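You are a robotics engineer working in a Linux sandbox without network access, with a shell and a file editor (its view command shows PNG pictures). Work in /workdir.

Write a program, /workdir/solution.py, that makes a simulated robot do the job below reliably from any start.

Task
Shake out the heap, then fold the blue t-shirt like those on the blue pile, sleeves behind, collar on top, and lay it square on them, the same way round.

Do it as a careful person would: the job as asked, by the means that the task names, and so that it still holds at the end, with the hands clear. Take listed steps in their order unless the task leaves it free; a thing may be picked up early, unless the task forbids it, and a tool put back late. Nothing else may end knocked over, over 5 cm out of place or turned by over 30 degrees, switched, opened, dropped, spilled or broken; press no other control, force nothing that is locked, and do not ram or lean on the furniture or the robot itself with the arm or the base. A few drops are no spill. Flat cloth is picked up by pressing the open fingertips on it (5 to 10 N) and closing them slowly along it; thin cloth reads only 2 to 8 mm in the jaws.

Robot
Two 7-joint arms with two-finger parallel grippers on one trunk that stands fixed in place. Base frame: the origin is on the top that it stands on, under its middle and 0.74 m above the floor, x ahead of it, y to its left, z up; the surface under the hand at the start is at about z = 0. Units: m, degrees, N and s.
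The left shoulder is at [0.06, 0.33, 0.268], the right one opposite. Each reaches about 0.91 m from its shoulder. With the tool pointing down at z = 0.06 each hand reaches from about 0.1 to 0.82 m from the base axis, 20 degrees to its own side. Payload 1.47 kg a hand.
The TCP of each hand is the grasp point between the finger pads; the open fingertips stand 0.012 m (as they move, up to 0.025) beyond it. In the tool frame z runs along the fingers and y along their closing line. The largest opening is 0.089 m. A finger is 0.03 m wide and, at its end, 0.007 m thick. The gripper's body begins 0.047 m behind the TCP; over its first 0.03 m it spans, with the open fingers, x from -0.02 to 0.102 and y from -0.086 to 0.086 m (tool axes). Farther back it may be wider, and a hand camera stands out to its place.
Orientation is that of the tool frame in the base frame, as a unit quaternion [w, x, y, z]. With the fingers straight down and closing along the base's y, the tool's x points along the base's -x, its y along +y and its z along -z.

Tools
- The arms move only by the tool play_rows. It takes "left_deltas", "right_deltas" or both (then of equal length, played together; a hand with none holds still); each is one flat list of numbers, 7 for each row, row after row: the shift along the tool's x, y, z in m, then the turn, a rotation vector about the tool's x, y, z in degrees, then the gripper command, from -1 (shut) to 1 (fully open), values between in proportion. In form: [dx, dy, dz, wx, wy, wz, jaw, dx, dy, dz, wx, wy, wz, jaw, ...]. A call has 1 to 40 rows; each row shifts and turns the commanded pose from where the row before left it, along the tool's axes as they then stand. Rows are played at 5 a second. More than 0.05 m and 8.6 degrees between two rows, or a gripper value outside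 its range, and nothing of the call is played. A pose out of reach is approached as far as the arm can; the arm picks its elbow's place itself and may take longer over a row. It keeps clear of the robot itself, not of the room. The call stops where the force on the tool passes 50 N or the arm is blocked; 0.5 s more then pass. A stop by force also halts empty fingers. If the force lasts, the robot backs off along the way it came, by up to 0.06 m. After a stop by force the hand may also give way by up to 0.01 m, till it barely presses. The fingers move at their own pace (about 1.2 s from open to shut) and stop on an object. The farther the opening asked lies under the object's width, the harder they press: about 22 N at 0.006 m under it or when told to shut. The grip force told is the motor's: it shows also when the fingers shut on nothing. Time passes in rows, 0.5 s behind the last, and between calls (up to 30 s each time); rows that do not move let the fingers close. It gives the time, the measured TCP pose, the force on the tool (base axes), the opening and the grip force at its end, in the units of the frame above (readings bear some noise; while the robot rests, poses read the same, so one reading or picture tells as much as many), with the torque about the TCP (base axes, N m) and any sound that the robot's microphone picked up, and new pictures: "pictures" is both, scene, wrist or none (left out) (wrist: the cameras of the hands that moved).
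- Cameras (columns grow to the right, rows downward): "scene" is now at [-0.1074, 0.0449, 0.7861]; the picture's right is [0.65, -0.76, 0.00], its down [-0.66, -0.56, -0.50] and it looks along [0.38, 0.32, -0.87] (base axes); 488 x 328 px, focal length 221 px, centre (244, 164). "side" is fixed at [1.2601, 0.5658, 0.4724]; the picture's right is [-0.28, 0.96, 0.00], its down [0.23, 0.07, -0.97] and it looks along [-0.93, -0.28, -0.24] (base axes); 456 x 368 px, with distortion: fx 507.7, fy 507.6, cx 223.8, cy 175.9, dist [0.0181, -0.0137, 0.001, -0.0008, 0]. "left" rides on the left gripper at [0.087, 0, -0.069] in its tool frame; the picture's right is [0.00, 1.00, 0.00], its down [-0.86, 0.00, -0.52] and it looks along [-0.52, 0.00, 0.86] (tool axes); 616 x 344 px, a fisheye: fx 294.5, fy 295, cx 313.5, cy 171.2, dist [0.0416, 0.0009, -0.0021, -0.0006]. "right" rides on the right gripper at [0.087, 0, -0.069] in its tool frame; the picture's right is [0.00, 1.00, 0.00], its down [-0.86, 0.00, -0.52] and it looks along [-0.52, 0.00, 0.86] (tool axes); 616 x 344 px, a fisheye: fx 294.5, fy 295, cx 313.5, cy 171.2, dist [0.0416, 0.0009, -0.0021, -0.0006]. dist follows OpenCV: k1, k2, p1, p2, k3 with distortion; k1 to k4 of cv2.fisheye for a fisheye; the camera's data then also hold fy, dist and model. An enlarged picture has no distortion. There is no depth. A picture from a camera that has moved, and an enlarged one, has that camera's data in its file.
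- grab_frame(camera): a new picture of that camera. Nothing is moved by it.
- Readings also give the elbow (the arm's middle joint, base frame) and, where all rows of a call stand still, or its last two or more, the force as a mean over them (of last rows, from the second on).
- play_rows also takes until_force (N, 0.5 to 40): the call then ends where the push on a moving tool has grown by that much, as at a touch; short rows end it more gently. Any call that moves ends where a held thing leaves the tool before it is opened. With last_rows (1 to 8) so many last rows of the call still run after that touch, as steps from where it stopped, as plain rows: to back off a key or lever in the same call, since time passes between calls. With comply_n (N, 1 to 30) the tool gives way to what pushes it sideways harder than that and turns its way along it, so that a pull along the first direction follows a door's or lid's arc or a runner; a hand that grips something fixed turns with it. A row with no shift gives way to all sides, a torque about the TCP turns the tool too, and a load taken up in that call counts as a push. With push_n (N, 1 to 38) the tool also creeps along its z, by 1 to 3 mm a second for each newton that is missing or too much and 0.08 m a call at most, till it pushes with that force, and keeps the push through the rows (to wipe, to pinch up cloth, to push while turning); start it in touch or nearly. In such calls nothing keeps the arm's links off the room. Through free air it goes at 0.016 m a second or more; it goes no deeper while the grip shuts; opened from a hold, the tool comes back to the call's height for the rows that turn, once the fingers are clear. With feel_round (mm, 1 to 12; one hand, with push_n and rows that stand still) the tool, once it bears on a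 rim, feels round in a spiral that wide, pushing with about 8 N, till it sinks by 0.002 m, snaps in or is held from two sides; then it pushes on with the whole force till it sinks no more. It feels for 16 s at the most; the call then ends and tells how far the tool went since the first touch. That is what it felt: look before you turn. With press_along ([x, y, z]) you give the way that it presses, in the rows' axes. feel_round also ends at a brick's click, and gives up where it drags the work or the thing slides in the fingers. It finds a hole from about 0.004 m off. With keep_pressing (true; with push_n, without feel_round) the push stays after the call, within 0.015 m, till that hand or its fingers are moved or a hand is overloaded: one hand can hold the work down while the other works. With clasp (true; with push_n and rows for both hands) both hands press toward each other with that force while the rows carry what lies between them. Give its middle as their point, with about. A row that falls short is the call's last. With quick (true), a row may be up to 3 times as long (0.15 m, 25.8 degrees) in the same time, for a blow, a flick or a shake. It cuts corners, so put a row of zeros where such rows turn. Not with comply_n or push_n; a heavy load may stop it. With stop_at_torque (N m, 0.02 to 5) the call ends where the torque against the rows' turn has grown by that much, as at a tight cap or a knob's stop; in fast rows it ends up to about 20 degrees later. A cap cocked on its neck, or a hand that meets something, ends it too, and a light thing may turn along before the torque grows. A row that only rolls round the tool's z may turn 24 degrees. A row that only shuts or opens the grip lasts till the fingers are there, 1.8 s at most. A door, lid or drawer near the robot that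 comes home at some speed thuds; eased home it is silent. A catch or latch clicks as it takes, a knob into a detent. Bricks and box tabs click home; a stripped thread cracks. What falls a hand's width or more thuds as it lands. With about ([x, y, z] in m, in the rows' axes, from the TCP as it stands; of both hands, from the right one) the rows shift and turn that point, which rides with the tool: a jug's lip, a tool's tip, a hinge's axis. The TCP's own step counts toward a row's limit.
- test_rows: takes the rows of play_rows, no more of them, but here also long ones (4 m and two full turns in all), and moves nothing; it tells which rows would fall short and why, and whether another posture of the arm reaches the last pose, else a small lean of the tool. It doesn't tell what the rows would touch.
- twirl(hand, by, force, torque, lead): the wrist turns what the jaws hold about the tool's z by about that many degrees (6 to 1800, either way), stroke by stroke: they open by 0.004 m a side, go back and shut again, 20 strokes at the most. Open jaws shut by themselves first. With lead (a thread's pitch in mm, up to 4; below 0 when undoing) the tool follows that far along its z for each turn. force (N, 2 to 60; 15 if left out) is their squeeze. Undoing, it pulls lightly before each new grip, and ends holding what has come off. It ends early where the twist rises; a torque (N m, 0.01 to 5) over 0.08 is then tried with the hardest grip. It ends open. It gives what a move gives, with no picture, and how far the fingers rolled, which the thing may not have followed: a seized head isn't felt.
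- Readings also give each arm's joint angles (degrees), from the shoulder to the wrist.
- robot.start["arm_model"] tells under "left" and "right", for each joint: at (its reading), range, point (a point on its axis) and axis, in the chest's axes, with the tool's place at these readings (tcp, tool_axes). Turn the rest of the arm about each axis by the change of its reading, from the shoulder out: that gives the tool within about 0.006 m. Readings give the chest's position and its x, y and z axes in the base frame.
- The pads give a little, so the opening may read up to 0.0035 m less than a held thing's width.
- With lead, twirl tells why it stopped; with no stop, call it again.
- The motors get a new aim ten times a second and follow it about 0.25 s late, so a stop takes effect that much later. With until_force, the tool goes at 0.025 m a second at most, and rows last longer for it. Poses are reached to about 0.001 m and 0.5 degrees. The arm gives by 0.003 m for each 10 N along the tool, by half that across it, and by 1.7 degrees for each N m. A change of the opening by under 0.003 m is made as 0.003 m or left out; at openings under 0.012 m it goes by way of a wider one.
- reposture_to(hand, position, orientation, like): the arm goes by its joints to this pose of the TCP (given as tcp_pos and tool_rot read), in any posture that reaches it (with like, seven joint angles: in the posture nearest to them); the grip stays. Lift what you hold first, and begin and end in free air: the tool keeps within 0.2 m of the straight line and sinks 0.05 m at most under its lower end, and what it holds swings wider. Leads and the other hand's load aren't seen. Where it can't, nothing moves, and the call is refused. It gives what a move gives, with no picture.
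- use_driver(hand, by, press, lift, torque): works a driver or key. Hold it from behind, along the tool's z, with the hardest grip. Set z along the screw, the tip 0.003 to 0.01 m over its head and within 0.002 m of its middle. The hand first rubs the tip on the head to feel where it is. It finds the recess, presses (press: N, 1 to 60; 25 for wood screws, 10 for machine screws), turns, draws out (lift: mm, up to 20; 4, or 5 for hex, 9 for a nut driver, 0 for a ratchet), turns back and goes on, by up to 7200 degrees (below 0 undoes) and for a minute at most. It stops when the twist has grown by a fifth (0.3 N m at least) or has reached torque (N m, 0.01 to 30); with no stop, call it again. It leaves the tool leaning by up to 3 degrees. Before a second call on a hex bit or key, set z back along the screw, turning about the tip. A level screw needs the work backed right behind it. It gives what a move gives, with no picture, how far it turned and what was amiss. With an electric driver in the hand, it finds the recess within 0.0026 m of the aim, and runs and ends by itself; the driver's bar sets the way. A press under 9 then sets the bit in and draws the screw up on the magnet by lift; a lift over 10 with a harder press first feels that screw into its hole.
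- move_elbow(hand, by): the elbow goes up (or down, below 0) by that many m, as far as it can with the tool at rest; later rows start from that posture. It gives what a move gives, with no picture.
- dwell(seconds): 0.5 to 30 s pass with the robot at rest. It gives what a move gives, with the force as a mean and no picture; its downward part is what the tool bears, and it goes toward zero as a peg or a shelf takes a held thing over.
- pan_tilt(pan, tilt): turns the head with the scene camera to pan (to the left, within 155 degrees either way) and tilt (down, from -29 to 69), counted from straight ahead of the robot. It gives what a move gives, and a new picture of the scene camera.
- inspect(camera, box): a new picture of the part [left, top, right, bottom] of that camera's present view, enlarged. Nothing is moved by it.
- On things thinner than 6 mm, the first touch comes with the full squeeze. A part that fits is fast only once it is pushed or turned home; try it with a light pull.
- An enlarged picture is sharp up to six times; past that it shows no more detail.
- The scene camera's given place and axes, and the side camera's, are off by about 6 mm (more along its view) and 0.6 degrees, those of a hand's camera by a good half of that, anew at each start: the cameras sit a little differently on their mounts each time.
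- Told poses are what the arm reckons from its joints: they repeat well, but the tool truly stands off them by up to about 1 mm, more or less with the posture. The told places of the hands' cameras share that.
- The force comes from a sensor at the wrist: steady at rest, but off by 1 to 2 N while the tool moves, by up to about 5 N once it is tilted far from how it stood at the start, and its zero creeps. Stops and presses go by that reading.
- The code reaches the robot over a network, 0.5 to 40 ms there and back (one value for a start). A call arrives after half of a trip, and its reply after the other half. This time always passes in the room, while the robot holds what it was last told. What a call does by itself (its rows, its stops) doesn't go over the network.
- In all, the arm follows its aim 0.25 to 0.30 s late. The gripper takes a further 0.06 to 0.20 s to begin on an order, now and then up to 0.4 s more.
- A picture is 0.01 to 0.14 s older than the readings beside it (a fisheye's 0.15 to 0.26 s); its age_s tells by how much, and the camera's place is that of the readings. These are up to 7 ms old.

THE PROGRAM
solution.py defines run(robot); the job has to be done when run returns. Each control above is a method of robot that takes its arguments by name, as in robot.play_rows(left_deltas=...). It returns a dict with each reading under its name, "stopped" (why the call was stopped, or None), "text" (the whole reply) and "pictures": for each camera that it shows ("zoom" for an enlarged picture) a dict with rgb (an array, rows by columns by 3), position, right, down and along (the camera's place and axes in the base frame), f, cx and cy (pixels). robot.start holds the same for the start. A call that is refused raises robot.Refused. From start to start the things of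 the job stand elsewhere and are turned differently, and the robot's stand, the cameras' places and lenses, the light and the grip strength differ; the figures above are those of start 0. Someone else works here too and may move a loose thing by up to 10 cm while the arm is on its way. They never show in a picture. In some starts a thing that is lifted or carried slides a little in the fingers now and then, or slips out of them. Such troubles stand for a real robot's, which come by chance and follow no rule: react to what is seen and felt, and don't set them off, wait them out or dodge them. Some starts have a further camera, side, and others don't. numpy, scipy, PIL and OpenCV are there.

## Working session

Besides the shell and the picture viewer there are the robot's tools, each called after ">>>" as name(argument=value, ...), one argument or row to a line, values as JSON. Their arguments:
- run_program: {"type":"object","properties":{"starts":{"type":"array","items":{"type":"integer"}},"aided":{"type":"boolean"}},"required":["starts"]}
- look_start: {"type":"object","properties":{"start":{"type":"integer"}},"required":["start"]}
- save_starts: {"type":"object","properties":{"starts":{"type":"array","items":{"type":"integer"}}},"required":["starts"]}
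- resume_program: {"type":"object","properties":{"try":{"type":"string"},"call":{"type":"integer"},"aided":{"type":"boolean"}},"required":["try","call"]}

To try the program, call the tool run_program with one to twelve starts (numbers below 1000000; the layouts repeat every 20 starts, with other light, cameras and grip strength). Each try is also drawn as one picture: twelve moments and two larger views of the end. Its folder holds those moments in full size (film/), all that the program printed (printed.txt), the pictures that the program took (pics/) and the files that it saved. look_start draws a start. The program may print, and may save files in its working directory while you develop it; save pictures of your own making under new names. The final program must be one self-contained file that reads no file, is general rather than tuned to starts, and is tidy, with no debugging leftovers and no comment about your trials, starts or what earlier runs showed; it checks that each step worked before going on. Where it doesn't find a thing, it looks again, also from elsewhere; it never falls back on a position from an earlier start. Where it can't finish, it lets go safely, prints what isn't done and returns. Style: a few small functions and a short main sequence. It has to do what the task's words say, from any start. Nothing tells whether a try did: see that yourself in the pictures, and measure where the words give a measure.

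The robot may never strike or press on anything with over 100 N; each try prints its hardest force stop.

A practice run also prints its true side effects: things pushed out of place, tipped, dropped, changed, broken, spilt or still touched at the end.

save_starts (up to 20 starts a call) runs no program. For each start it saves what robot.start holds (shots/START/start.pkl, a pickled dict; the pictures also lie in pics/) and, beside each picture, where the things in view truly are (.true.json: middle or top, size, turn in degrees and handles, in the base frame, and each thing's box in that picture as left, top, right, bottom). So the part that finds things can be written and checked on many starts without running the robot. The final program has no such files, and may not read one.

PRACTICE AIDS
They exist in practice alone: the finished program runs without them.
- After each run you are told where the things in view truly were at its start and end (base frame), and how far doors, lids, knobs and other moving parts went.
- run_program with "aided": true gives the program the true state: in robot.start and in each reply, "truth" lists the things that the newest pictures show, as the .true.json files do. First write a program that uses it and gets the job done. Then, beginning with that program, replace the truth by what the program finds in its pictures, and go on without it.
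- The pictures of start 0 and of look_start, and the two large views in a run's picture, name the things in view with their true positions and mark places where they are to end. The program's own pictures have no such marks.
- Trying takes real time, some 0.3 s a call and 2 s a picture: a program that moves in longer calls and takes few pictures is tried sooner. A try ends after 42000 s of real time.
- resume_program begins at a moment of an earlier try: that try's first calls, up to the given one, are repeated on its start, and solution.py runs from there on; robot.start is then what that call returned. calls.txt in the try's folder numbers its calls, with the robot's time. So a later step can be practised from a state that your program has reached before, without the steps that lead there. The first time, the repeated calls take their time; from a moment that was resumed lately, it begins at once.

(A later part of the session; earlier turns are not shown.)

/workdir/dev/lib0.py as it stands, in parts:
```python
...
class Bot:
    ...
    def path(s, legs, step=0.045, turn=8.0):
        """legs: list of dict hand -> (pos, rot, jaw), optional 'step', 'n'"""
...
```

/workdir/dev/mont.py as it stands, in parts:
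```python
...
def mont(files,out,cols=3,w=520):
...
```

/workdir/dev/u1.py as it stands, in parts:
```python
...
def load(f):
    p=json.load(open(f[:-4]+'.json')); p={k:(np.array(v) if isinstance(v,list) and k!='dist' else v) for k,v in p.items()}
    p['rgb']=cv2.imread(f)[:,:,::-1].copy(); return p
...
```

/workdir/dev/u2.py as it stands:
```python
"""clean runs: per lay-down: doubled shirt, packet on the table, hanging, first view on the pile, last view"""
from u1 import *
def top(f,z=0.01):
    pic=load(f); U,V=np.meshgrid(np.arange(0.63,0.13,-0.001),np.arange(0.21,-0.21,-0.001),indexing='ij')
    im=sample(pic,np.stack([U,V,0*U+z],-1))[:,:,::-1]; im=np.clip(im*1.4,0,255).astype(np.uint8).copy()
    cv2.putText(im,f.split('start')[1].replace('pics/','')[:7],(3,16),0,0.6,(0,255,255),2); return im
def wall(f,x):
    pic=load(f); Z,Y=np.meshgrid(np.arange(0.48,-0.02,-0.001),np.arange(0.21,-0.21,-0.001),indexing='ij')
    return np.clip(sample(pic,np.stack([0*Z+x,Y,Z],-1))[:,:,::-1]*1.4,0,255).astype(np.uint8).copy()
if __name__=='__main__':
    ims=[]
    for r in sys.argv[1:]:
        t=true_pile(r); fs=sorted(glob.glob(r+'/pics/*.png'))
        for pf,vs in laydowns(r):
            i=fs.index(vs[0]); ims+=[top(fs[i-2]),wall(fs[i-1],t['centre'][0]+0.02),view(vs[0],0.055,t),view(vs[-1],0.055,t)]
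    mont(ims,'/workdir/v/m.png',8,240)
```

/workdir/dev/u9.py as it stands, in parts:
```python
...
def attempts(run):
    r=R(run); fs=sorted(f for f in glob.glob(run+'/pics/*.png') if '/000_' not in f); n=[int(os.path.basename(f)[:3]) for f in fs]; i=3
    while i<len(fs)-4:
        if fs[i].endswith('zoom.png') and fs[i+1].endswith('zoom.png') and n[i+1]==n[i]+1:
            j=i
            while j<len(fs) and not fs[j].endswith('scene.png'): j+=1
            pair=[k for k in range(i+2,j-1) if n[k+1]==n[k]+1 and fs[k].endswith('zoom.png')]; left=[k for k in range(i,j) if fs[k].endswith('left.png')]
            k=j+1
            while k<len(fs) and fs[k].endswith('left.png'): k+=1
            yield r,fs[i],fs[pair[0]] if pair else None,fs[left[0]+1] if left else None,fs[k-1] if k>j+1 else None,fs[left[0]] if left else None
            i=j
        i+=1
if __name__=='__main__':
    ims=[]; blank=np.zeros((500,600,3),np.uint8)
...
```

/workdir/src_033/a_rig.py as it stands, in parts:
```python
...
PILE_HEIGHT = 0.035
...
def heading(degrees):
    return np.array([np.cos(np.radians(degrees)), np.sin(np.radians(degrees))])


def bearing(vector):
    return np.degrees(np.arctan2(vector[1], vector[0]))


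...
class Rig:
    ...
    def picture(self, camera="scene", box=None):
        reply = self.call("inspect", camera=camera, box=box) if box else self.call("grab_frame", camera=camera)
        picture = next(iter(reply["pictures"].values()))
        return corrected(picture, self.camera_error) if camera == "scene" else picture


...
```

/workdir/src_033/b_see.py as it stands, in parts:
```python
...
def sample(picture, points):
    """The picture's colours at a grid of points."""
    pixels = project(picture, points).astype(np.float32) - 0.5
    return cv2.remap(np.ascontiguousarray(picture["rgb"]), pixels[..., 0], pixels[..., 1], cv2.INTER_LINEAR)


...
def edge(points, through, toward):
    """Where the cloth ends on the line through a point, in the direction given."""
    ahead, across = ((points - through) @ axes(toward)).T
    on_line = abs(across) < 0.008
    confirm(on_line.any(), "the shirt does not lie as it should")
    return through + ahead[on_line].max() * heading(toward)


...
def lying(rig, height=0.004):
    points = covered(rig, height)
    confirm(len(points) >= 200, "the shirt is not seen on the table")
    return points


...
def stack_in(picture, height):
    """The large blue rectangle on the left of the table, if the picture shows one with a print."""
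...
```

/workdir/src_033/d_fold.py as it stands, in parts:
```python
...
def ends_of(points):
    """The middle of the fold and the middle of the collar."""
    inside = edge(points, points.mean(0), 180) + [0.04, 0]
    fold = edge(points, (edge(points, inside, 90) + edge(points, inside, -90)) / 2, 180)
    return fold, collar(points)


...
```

```bash
cd /workdir; cat > dev/u10.py <<'EOF'
"""left side folds: the corner before the pinch (with the pinch spot) and the result"""
from u9 import *
def crop(r,f,c,z=0.006,half=0.09):
    r.pic=load(f); U,V=np.meshgrid(c[0]+np.arange(half+0.04,-half+0.04,-0.0005),c[1]+np.arange(half,-half,-0.0005),indexing='ij')
    return np.clip(sample(r.picture(),np.stack([U,V,0*U+z],-1))[:,:,::-1]*1.35,0,255).astype(np.uint8).copy()
if __name__=='__main__':
  ims=[]
  for run in sys.argv[1:]:
    fs=sorted(f for f in glob.glob(run+'/pics/*.png') if '/000_' not in f)
    for r,a,b,c,d,p in attempts(run):
        if not(b and c): continue
        f=fs[fs.index(p)-1]; r.pic=load(a); fold,top_=ends_of(lying(r)); yaw=bearing(top_-fold); ahead,out=heading(yaw),heading(yaw+90)
        r.pic=load(b); mid=(fold+top_)/2; half=r.pile.width/2; excess=mid[1]-edge(lying(r,0.008),mid,-90)[1]-(half-0.014); crease=half+0.003-excess/2
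        r.pic=load(f); P=lying(r); row=edge(P,fold+0.19*out,yaw+180)+0.03*ahead; spot=edge(P,row,bearing(out))-0.012*out
        r.pic=load(c); Q=lying(r,0.01); w=np.ptp(Q[:,1]); bad=w>0.3
        print(f[5:-9].replace('_start','/').replace('pics/',''),'BAD' if bad else '   ','n',fs.index(p)-fs.index(b),'yaw %5.1f'%yaw,'spot',spot.round(3),'arm %.3f'%((spot-top_)@out-crease),'excess %.3f'%excess,'len %.3f'%(top_[0]-fold[0]),'err',(1000*r.camera_error).round().astype(int),'edge',r.table_edge)
        im=crop(r,f,spot); cv2.circle(im,(180,260),4,(0,255,255),-1); cv2.putText(im,f.split('start')[1].replace('pics/','')[:7]+' BAD'*bad,(3,30),0,1.0,(0,0,255),2); ims.append((not bad,im))
  ims.sort(key=lambda a:a[0]); mont([i[1] for i in ims],'v/m.png',9,210)
EOF
python dev/u10.py runs/03[123]_*
```

```text
031/500/113     n 3 yaw  -3.5 spot [0.258 0.208] arm 0.072 excess -0.013 len 0.375 err [-5 -1  6  4  0 -7] edge 0.598Traceback (most recent call last):
  File "/workdir/dev/u10.py", line 17, in <module>
    im=crop(r,f,spot); cv2.circle(im,(180,260),4,(0,255,255),-1); cv2.putText(im,f.split('start')[1].replace('pics/','')[:7]+' BAD'*bad,(3,30),0,1.0,(0,0,255),2); ims.append((not bad,im))
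                                                                                                                             ~~~~~~^~~~
TypeError: can't multiply sequence by non-int of type 'numpy.bool'
```

View /workdir/v/m.png

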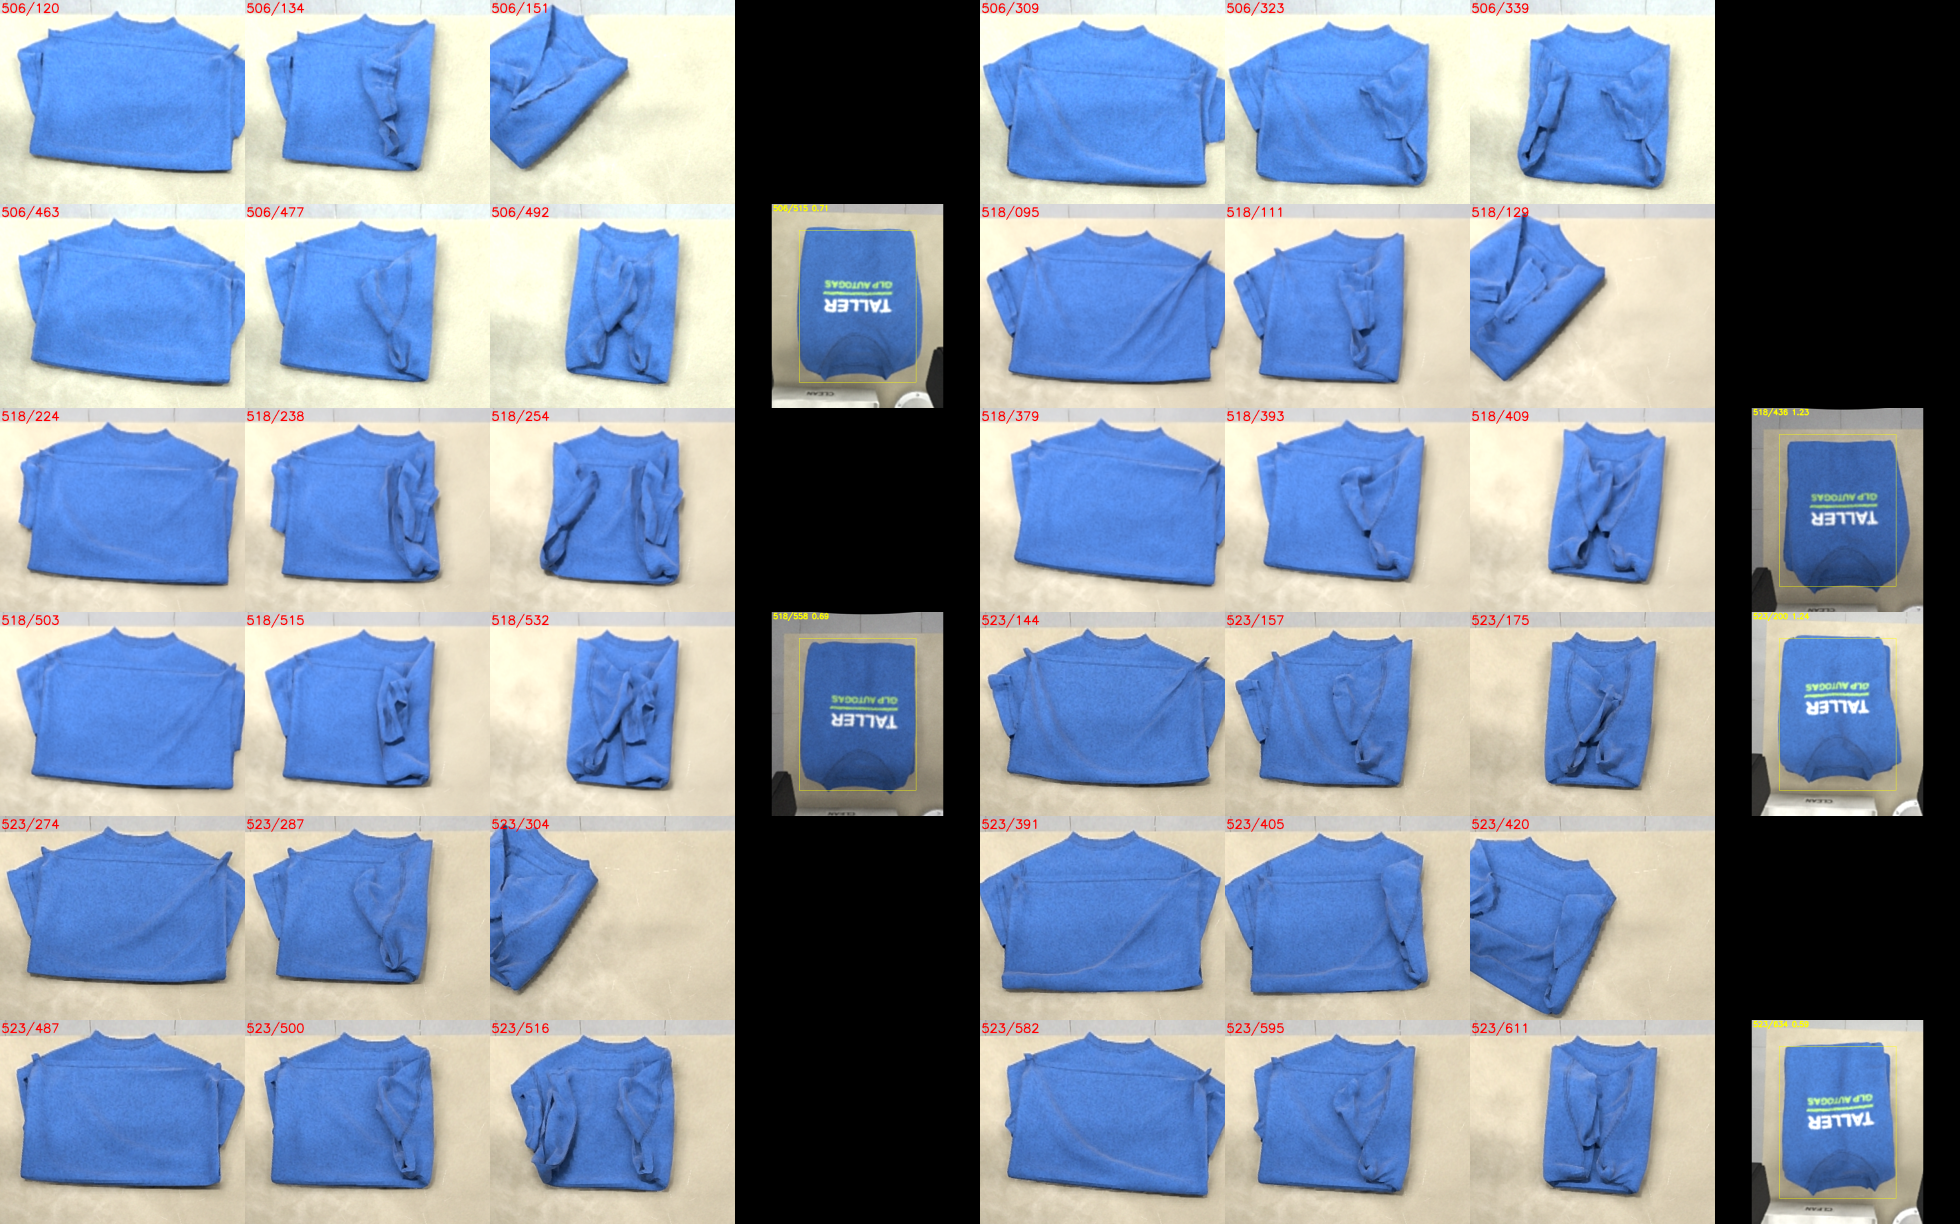

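```bash
cd /workdir; sed -i "s/bad=w>0.3/bad=bool(w>0.3)/" dev/u10.py; python dev/u10.py runs/03[123]_* && cp v/m.png v/m3.png
```

```text
031/500/113     n 3 yaw  -3.5 spot [0.258 0.208] arm 0.072 excess -0.013 len 0.375 err [-5 -1  6  4  0 -7] edge 0.598
031/501/149     n 3 yaw  -1.9 spot [0.237 0.198] arm 0.075 excess 0.003 len 0.379 err [ 5 -1 -7 -2  1 -2] edge 0.597
031/501/492     n 3 yaw  -5.4 spot [0.267 0.182] arm 0.073 excess -0.012 len 0.373 err [ 5 -1 -7 -2  1 -2] edge 0.597
031/502/141     n 3 yaw  -6.2 spot [0.256 0.195] arm 0.084 excess 0.008 len 0.385 err [ 4 -1 -6  3  1 -7] edge 0.596
031/503/125 BAD n 3 yaw  -4.8 spot [0.257 0.198] arm 0.082 excess 0.007 len 0.379 err [-6  0  7  7 -1 -7] edge 0.598
031/504/110     n 3 yaw  -2.5 spot [0.249 0.218] arm 0.072 excess -0.013 len 0.366 err [ 8  2 -4  6 -7 -2] edge 0.597
031/504/330     n 3 yaw  -0.9 spot [0.255 0.214] arm 0.084 excess -0.000 len 0.368 err [ 8  2 -4  6 -7 -2] edge 0.597
031/505/134     n 3 yaw  -5.0 spot [0.262 0.204] arm 0.080 excess 0.000 len 0.370 err [ 2  2 -3  6  0  1] edge 0.6
032/507/183     n 3 yaw  -3.6 spot [0.268 0.206] arm 0.078 excess -0.014 len 0.369 err [ 0  2 -1 11  1 -6] edge 0.602
032/508/115     n 3 yaw  -3.7 spot [0.244 0.212] arm 0.076 excess -0.010 len 0.373 err [ 3  0 -1 -1 -4  3] edge 0.6
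032/509/125     n 3 yaw  -5.9 spot [0.27 0.19] arm 0.090 excess 0.008 len 0.369 err [ -5  -4   5 -12   1   2] edge 0.595
032/510/116     n 3 yaw  -2.6 spot [0.246 0.214] arm 0.077 excess -0.006 len 0.379 err [ -1  -1   5  10  -5 -15] edge 0.601
032/510/272     n 3 yaw  -1.8 spot [0.237 0.232] arm 0.079 excess -0.004 len 0.382 err [ -1  -1   5  10  -5 -15] edge 0.601
032/510/393     n 3 yaw  -2.5 spot [0.229 0.22 ] arm 0.076 excess -0.001 len 0.378 err [ -1  -1   5  10  -5 -15] edge 0.601
032/511/148     n 3 yaw  -3.9 spot [0.263 0.208] arm 0.082 excess -0.001 len 0.375 err [-4  2  5  8  0 -3] edge 0.6
032/511/374     n 3 yaw  -2.8 spot [0.261 0.21 ] arm 0.088 excess 0.011 len 0.373 err [-4  2  5  8  0 -3] edge 0.6
032/512/310     n 3 yaw  -4.0 spot [0.272 0.196] arm 0.076 excess -0.012 len 0.364 err [-1  1  3 -2 -3  4] edge 0.598
032/513/137     n 3 yaw  -3.4 spot [0.242 0.194] arm 0.071 excess -0.012 len 0.381 err [-7  0  3  4  7 -5] edge 0.596
032/513/257     n 3 yaw  -4.0 spot [0.244 0.192] arm 0.067 excess -0.005 len 0.381 err [-7  0  3  4  7 -5] edge 0.596
032/514/122     n 3 yaw  -5.1 spot [0.252 0.204] arm 0.073 excess -0.019 len 0.378 err [-3 -1  3  2  1 -7] edge 0.6
032/515/115     n 3 yaw   0.5 spot [0.244 0.216] arm 0.076 excess 0.004 len 0.373 err [ -1  -2  -4 -12   8   7] edge 0.599
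033/506/139 BAD n 3 yaw  -5.2 spot [0.271 0.198] arm 0.072 excess -0.013 len 0.369 err [ 6  0 -6  1 -1 -3] edge 0.599
033/506/328 BAD n 3 yaw  -2.3 spot [0.227 0.218] arm 0.111 excess 0.052 len 0.387 err [ 6  0 -6  1 -1 -3] edge 0.599
033/506/482     n 3 yaw  -4.7 spot [0.263 0.203] arm 0.082 excess -0.005 len 0.375 err [ 6  0 -6  1 -1 -3] edge 0.599
033/516/117     n 3 yaw  -5.1 spot [0.283 0.186] arm 0.079 excess -0.008 len 0.370 err [ 2 -2  4 -3 -9 -3] edge 0.601
033/517/117     n 3 yaw  -1.1 spot [0.242 0.218] arm 0.072 excess -0.012 len 0.380 err [ -1   2   2  13  -1 -10] edge 0.597
033/517/260     n 3 yaw  -4.5 spot [0.241 0.208] arm 0.080 excess 0.003 len 0.371 err [ -1   2   2  13  -1 -10] edge 0.597
033/518/116 BAD n 3 yaw  -3.1 spot [0.239 0.202] arm 0.069 excess -0.017 len 0.367 err [  0  -2   3   3  -4 -10] edge 0.601
033/518/244 BAD n 3 yaw  -3.3 spot [0.253 0.196] arm 0.077 excess 0.015 len 0.374 err [  0  -2   3   3  -4 -10] edge 0.601
033/518/398     n 3 yaw  -5.8 spot [0.273 0.194] arm 0.086 excess -0.003 len 0.370 err [  0  -2   3   3  -4 -10] edge 0.601
033/518/520     n 3 yaw  -4.1 spot [0.26  0.192] arm 0.069 excess -0.013 len 0.374 err [  0  -2   3   3  -4 -10] edge 0.601
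033/519/135     n 3 yaw  -0.9 spot [0.235 0.204] arm 0.069 excess -0.014 len 0.377 err [-5  3  1  7  8  1] edge 0.599
033/520/130     n 3 yaw  -0.7 spot [0.258 0.226] arm 0.076 excess -0.002 len 0.375 err [-2  3 -2 12  7 -3] edge 0.597
033/521/116     n 3 yaw  -2.0 spot [0.244 0.22 ] arm 0.080 excess -0.004 len 0.375 err [ 5  3 -4 -3 -2 15] edge 0.597
033/521/286     n 3 yaw  -3.8 spot [0.268 0.192] arm 0.070 excess -0.009 len 0.372 err [ 5  3 -4 -3 -2 15] edge 0.597
033/522/114     n 3 yaw   1.0 spot [0.243 0.228] arm 0.074 excess -0.002 len 0.379 err [ 8  1 -8  2 -1  1] edge 0.598
033/523/163     n 3 yaw  -3.4 spot [0.255 0.202] arm 0.075 excess -0.001 len 0.368 err [  6  -2  -7 -10   0   4] edge 0.598
033/523/292 BAD n 3 yaw  -4.2 spot [0.268 0.21 ] arm 0.079 excess -0.005 len 0.368 err [  6  -2  -7 -10   0   4] edge 0.598
033/523/410 BAD n 3 yaw  -0.8 spot [0.232 0.228] arm 0.113 excess 0.056 len 0.388 err [  6  -2  -7 -10   0   4] edge 0.598
033/523/505 BAD n 3 yaw  -1.7 spot [0.265 0.23 ] arm 0.102 excess 0.034 len 0.371 err [  6  -2  -7 -10   0   4] edge 0.598
033/523/600     n 3 yaw  -4.6 spot [0.267 0.212] arm 0.088 excess 0.002 len 0.370 err [  6  -2  -7 -10   0   4] edge 0.598
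033/524/195     n 3 yaw  -1.6 spot [0.263 0.23 ] arm 0.074 excess 0.002 len 0.371 err [-6  0  3  7  5 -7] edge 0.6
033/524/340     n 3 yaw  -4.1 spot [0.27 0.21] arm 0.074 excess -0.007 len 0.369 err [-6  0  3  7  5 -7] edge 0.6
033/525/150     n 3 yaw  -0.2 spot [0.256 0.232] arm 0.075 excess -0.005 len 0.381 err [ 5  2 -4 -4 -2 10] edge 0.598
```

View /workdir/v/m3.png

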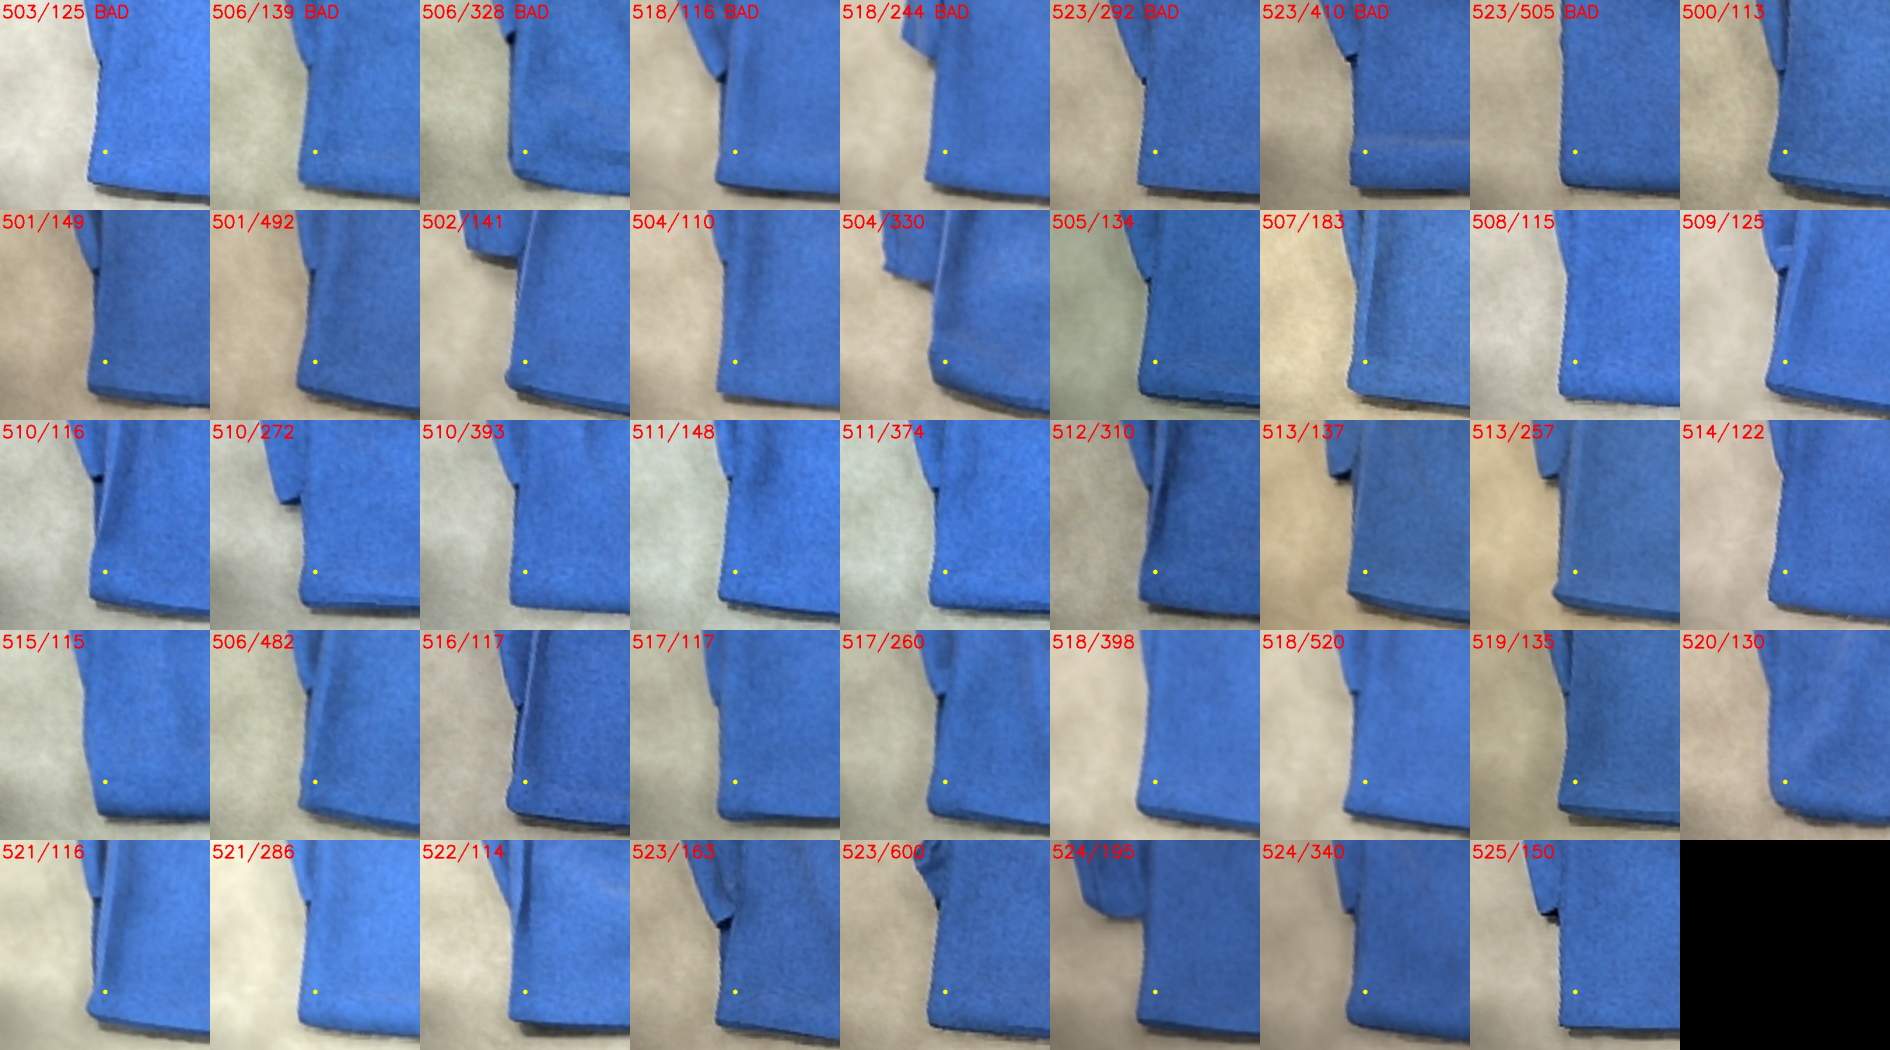

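```bash
cd /workdir; diff runs/033_start506/solution.py runs/032_start506/solution.py; diff runs/033_start506/solution.py solution.py && echo same; cat runs/033_start506/printed.txt; ls runs/033_start506/pics | grep png | sed 's/.png//' | tr '\n' ' '; echo; sed -n 85,135p runs/033_start506/calls.txt | tr '\n' ';'; echo; echo; sed -n 70,112p runs/033_start516/calls.txt | tr '\n' ';'
```

```text
535c535
<     """Tell which hand holds the shirt and is free to lift it; if none, take it from the table or back off the pile."""
---
>     """Get the shirt into one hand, from the table or from the pile if it was brought there, and tell which hand."""
545c545
<     holding = [hand for hand in HANDS if rig.holds(hand) and (rig.tip(hand)[2] > 0.1 or rig.tip(hand)[1] * SIDE[hand] > 0.15)]
---
>     holding = [hand for hand in HANDS if rig.holds(hand) and rig.tip(hand)[2] > 0.15]
637,639c637,638
<     far = rig.table_edge - 0.095
<     path = [abreast(x, span, max(height - z, 0.08)) for x, height in ((0.25, 0.02), (far - 0.12, -0.06), (far, -0.2))]
<     carry(rig, HANDS, *path, abreast(far - 0.04, min(span, 0.52), 0.06), step=0.06)
---
>     path = [abreast(x, span, max(height - z, 0.08)) for x, height in ((0.25, 0.02), (0.40, -0.06), (0.53, -0.2))]
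>     carry(rig, HANDS, *path, abreast(0.49, min(span, 0.52), 0.06), step=0.06)
642c641
<     carry(rig, [other], {hand: parked(hand), other: aloft(other, far + 0.005, 0.32 * SIDE[other], 0.13)})
---
>     carry(rig, [other], {hand: parked(hand), other: aloft(other, 0.54, 0.32 * SIDE[other], 0.13)})
841c840
<             confirm(abs(breadth(points, fold + part * (top - fold)) + 0.031 - rig.pile.width) < 0.035,
---
>             confirm(abs(breadth(points, fold + part * (top - fold)) + 0.026 - rig.pile.width) < 0.029,
same
Not done yet: the folded shirt is not as wide as the pile.
Not done yet: the shirt is twisted.
Not done yet: the folded shirt is not as wide as the pile.
000_left 000_right 000_scene 000_side 004_scene 006_zoom 008_zoom 011_left 013_zoom 020_scene 026_zoom 033_scene 039_zoom 046_scene 048_zoom 058_scene 064_zoom 073_scene 079_zoom 088_scene 091_zoom 094_zoom 096_zoom 101_zoom 109_scene 112_zoom 115_zoom 120_zoom 121_zoom 126_zoom 134_zoom 135_zoom 139_zoom 149_left 151_zoom 152_zoom 158_scene 163_zoom 169_scene 174_zoom 180_scene 185_zoom 191_scene 193_zoom 201_scene 206_zoom 214_scene 219_zoom 227_scene 230_zoom 235_zoom 243_scene 247_scene 249_zoom 256_scene 262_zoom 270_scene 275_zoom 283_scene 286_zoom 291_zoom 299_scene 302_zoom 304_zoom 309_zoom 310_zoom 314_zoom 323_zoom 324_zoom 328_zoom 337_left 339_zoom 340_zoom 345_scene 350_zoom 355_scene 357_zoom 364_scene 370_zoom 377_scene 382_zoom 390_scene 396_zoom 404_scene 407_zoom 411_zoom 418_scene 424_zoom 431_scene 434_zoom 440_zoom 447_scene 450_zoom 452_zoom 454_zoom 456_zoom 458_zoom 463_zoom 464_zoom 468_zoom 477_zoom 478_zoom 482_zoom 490_left 492_zoom 497_scene 506_left 515_left 
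85 186.1 s play_rows;86 188.0 s play_rows;87 188.1 s grab_frame;88 193.1 s play_rows;89 194.4 s play_rows;90 194.4 s inspect;91 198.2 s play_rows;92 198.2 s inspect;93 199.6 s play_rows;94 201.0 s play_rows;95 202.5 s play_rows;96 203.9 s play_rows;97 203.9 s inspect;98 204.0 s inspect;99 207.6 s play_rows;100 210.0 s play_rows;101 211.6 s play_rows;102 211.6 s inspect;103 213.6 s play_rows;104 215.2 s play_rows;105 218.6 s play_rows;106 219.9 s play_rows;107 221.4 s play_rows;108 224.0 s play_rows;109 224.0 s inspect;110 224.1 s inspect;111 227.5 s play_rows;112 229.0 s play_rows;113 231.4 s play_rows;114 231.4 s inspect;115 234.1 s play_rows;116 235.7 s play_rows;117 238.9 s play_rows;118 240.5 s play_rows;119 242.0 s play_rows;120 244.9 s play_rows;121 246.8 s play_rows;122 246.9 s grab_frame;123 247.9 s play_rows;124 247.9 s inspect;125 248.0 s inspect;126 251.4 s play_rows;127 253.8 s play_rows;128 257.9 s play_rows;129 262.2 s play_rows;130 262.2 s grab_frame;131 266.6 s play_rows;132 268.2 s play_rows;133 270.1 s play_rows;134 272.3 s play_rows;135 272.3 s inspect;

70 140.0 s play_rows;71 140.0 s inspect;72 141.4 s play_rows;73 142.7 s play_rows;74 144.2 s play_rows;75 146.4 s play_rows;76 146.4 s inspect;77 146.5 s inspect;78 150.1 s play_rows;79 151.6 s play_rows;80 153.1 s play_rows;81 153.1 s inspect;82 155.3 s play_rows;83 156.9 s play_rows;84 161.3 s play_rows;85 162.8 s play_rows;86 164.1 s play_rows;87 166.0 s play_rows;88 170.1 s reposture_to;89 170.1 s inspect;90 170.2 s inspect;91 173.5 s play_rows;92 175.1 s play_rows;93 176.4 s play_rows;94 176.4 s inspect;95 178.8 s play_rows;96 180.3 s play_rows;97 183.5 s play_rows;98 184.8 s play_rows;99 186.3 s play_rows;100 189.2 s play_rows;101 191.3 s reposture_to;102 193.3 s play_rows;103 193.3 s grab_frame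;104 194.4 s play_rows;105 194.4 s inspect;106 197.3 s play_rows;107 200.8 s play_rows;108 202.1 s play_rows;109 205.1 s play_rows;110 205.1 s grab_frame;111 210.6 s play_rows;112 214.4 s play_rows;
```

```bash
cd /workdir; python - <<'EOF'
import sys; sys.path.insert(0,'dev'); sys.argv=['x']
from u9 import *
ims=[]
for run in sorted(glob.glob('runs/03[123]_*')):
    fs=sorted(glob.glob(run+'/pics/*.png')); o=[]
    for r,a,b,c,d,p in attempts(run):
        if not p: continue
        s=stack_in(load(p),PILE_HEIGHT); o.append('%s dW %+.3f dL %+.3f dN %+.3f'%(p[-12:-9],s.width-r.pile.width,s.length-r.pile.length,len(s.points)/len(r.pile.points)-1))
        if s.width-r.pile.width>0.02:
            for f in p,c:
                im=cv2.resize(cv2.imread(f),(800,480)); cv2.putText(im,f[14:],(3,25),0,0.9,(0,0,255),2); ims.append(im)
    print(run[5:],' | '.join(o))
mont(ims,'v/m.png',2,800)
EOF
```

```text
031_start500 122 dW +0.000 dL +0.000 dN -0.000
031_start501 158 dW +0.000 dL +0.001 dN +0.001 | 501 dW +0.001 dL +0.002 dN +0.008
031_start502 150 dW +0.000 dL +0.002 dN +0.010
031_start503 137 dW +0.000 dL -0.001 dN +0.000
031_start504 121 dW -0.000 dL -0.001 dN -0.003 | 338 dW -0.002 dL -0.001 dN -0.005
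031_start505 144 dW -0.000 dL +0.000 dN +0.000
032_start506 
032_start507 192 dW +0.001 dL -0.001 dN -0.001
032_start508 126 dW +0.000 dL +0.002 dN +0.002
032_start509 134 dW +0.001 dL +0.001 dN +0.000
032_start510 128 dW -0.000 dL +0.000 dN +0.002 | 281 dW -0.000 dL -0.002 dN +0.000 | 401 dW +0.002 dL +0.001 dN +0.006
032_start511 158 dW -0.000 dL +0.000 dN -0.001 | 383 dW +0.000 dL +0.001 dN -0.000
032_start512 321 dW -0.000 dL -0.000 dN -0.001
032_start513 147 dW -0.000 dL +0.000 dN +0.000 | 266 dW -0.000 dL -0.000 dN -0.001
032_start514 131 dW +0.000 dL +0.001 dN +0.002
032_start515 124 dW -0.000 dL -0.000 dN +0.001
033_start506 149 dW +0.094 dL +0.017 dN +0.160 | 337 dW -0.002 dL -0.002 dN -0.002 | 490 dW -0.002 dL -0.000 dN -0.001
033_start516 128 dW -0.000 dL -0.000 dN +0.003
033_start517 127 dW +0.000 dL -0.002 dN +0.001 | 269 dW -0.002 dL +0.000 dN +0.003
033_start518 127 dW +0.056 dL -0.002 dN +0.081 | 252 dW -0.002 dL -0.002 dN +0.004 | 407 dW -0.002 dL -0.002 dN +0.001 | 530 dW +0.000 dL -0.001 dN +0.002
033_start519 144 dW +0.000 dL +0.001 dN +0.003
033_start520 140 dW +0.000 dL -0.000 dN -0.001
033_start521 126 dW -0.001 dL +0.000 dN -0.001 | 295 dW -0.001 dL +0.001 dN +0.001
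033_start522 123 dW +0.001 dL -0.000 dN +0.002
033_start523 173 dW +0.000 dL -0.001 dN -0.001 | 302 dW +0.113 dL +0.017 dN +0.202 | 418 dW +0.066 dL +0.000 dN +0.079 | 514 dW -0.000 dL +0.001 dN -0.001 | 609 dW -0.000 dL +0.001 dN +0.004
033_start524 205 dW +0.001 dL -0.001 dN -0.002 | 349 dW +0.002 dL +0.000 dN +0.006
033_start525 160 dW +0.000 dL +0.000 dN -0.003
```

View /workdir/v/m.png

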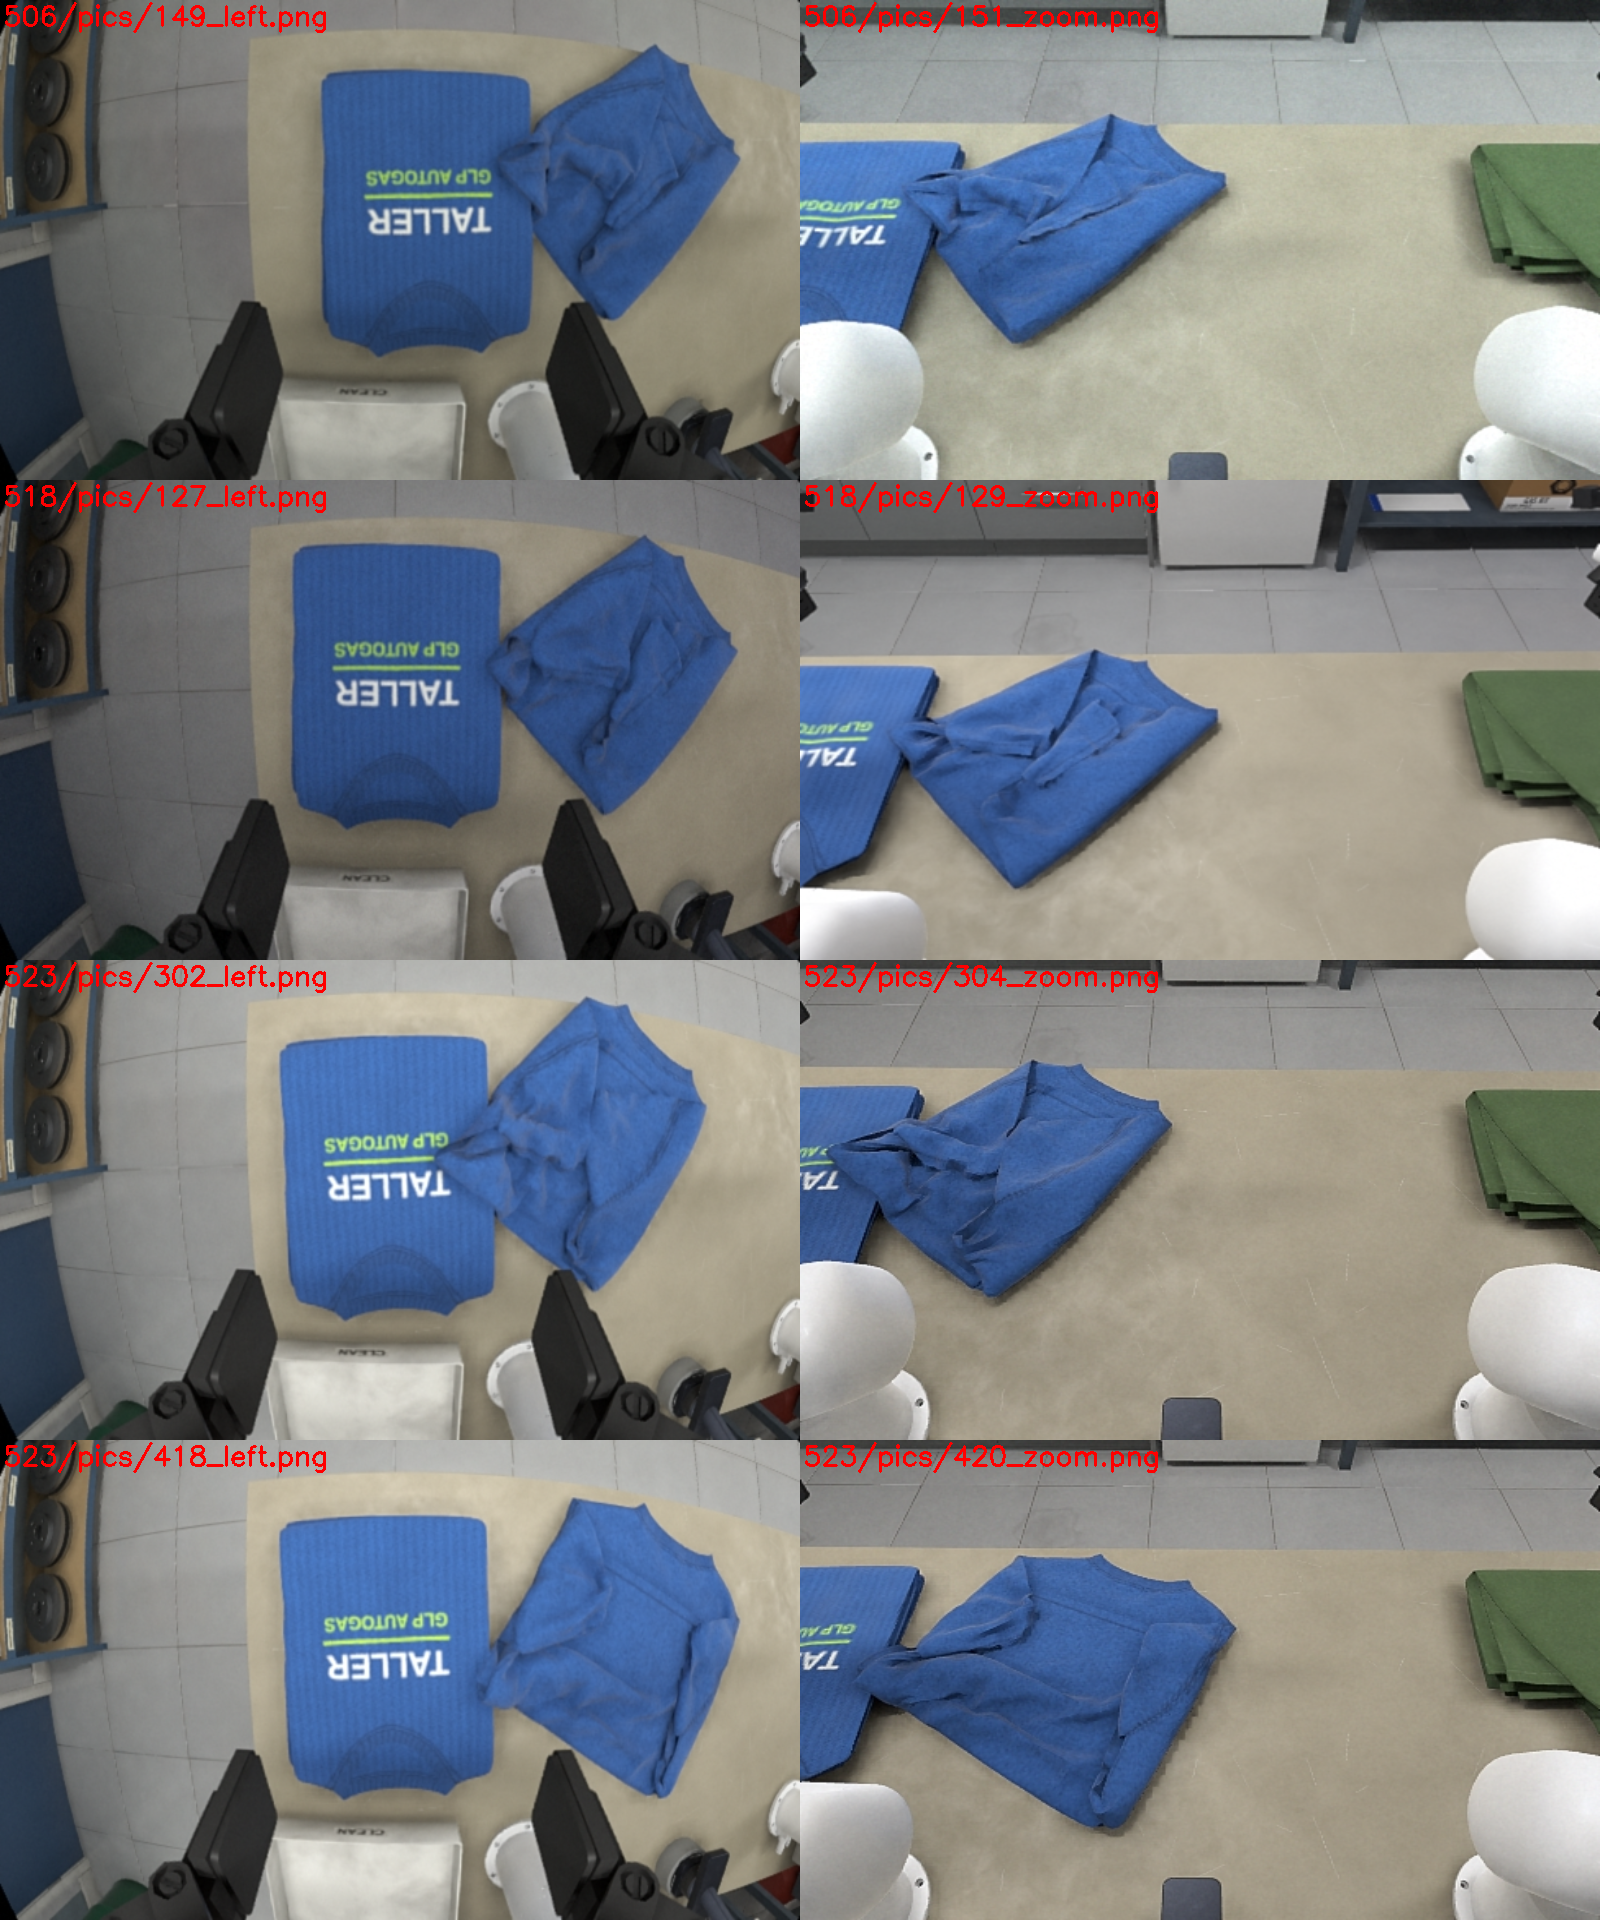

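```bash
cd /workdir; sed -n 84,106p runs/033_start518/calls.txt | tr '\n' ';'; echo; python - <<'EOF'
import cv2,glob,numpy as np,os
for f in sorted(glob.glob('runs/032_start506/pics/*.png'))[:18]:
    g=f.replace('032','033')
    if os.path.exists(g):
        a,b=cv2.imread(f).astype(int),cv2.imread(g).astype(int)
        print(f[-14:], abs(a-b).mean().round(2) if a.shape==b.shape else 'shape', (abs(a-b).max(-1)>40).sum() if a.shape==b.shape else '')
EOF
ls runs/033_start518/pics | head -8; paste runs/032_start506/calls.txt runs/033_start506/calls.txt | sed -n 1,42p | awk '{print $1,$2,$4,$6,$8}' | tr '\n' ';'
```

```text
84 160.4 s play_rows;85 161.9 s play_rows;86 163.3 s play_rows;87 166.0 s play_rows;88 169.6 s reposture_to;89 169.6 s inspect;90 169.6 s inspect;91 173.0 s play_rows;92 174.6 s play_rows;93 176.2 s play_rows;94 176.2 s inspect;95 178.8 s play_rows;96 180.4 s play_rows;97 184.5 s play_rows;98 186.1 s play_rows;99 187.4 s play_rows;100 189.9 s play_rows;101 191.4 s reposture_to;102 193.8 s play_rows;103 193.9 s grab_frame;104 194.9 s play_rows;105 194.9 s inspect;106 195.0 s inspect;
s/000_left.png 0.0 0
/000_right.png 0.0 0
/000_scene.png 0.0 0
s/000_side.png 0.0 0
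/004_scene.png 4.86 3815
s/006_zoom.png 4.87 5363
s/008_zoom.png 4.34 4212
s/011_left.png 3.17 2716
s/013_zoom.png 4.51 4358
/020_scene.png 7.76 9098
s/026_zoom.png 8.73 13794
/046_scene.png 35.15 55758
000_left.json
000_left.png
000_right.json
000_right.png
000_scene.json
000_scene.png
000_side.json
000_side.png
1 4.5 reposture_to 4.5 reposture_to;2 7.2 reposture_to 7.2 reposture_to;3 8.5 pan_tilt 8.5 pan_tilt;4 10.5 play_rows 10.6 play_rows;5 10.5 inspect 10.6 inspect;6 13.1 play_rows 13.2 play_rows;7 13.1 inspect 13.2 inspect;8 15.1 play_rows 15.2 play_rows;9 15.1 grab_frame 15.2 grab_frame;10 16.2 play_rows 16.3 play_rows;11 16.2 inspect 16.3 inspect;12 20.1 play_rows 20.3 play_rows;13 21.7 play_rows 22.1 play_rows;14 26.0 play_rows 26.2 play_rows;15 29.4 play_rows 30.6 play_rows;16 29.4 grab_frame 30.6 grab_frame;17 33.6 play_rows 34.7 play_rows;18 35.2 play_rows 36.3 play_rows;19 36.7 play_rows 37.6 play_rows;20 38.9 play_rows 39.8 play_rows;21 39.0 inspect 39.9 inspect;22 41.8 play_rows 42.6 play_rows;23 47.3 play_rows 45.0 play_rows;24 51.3 play_rows 49.2 play_rows;25 54.8 play_rows 52.7 play_rows;26 54.9 grab_frame 52.7 grab_frame;27 58.7 play_rows 56.9 play_rows;28 58.7 inspect 58.7 play_rows;29 61.5 play_rows 60.0 play_rows;30 64.3 play_rows 61.6 play_rows;31 67.3 play_rows 61.6 inspect;32 72.9 play_rows 64.4 play_rows;33 73.7 play_rows 67.1 play_rows;34 75.6 play_rows 70.7 play_rows;35 75.6 grab_frame 75.0 play_rows;36 80.4 play_rows 75.0 grab_frame;37 82.0 play_rows 78.9 play_rows;38 83.2 play_rows 78.9 inspect;39 85.4 play_rows 81.8 play_rows;40 85.4 inspect 84.2 play_rows;41 87.0 play_rows 87.0 play_rows;42 88.5 play_rows 92.2 play_rows;
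```

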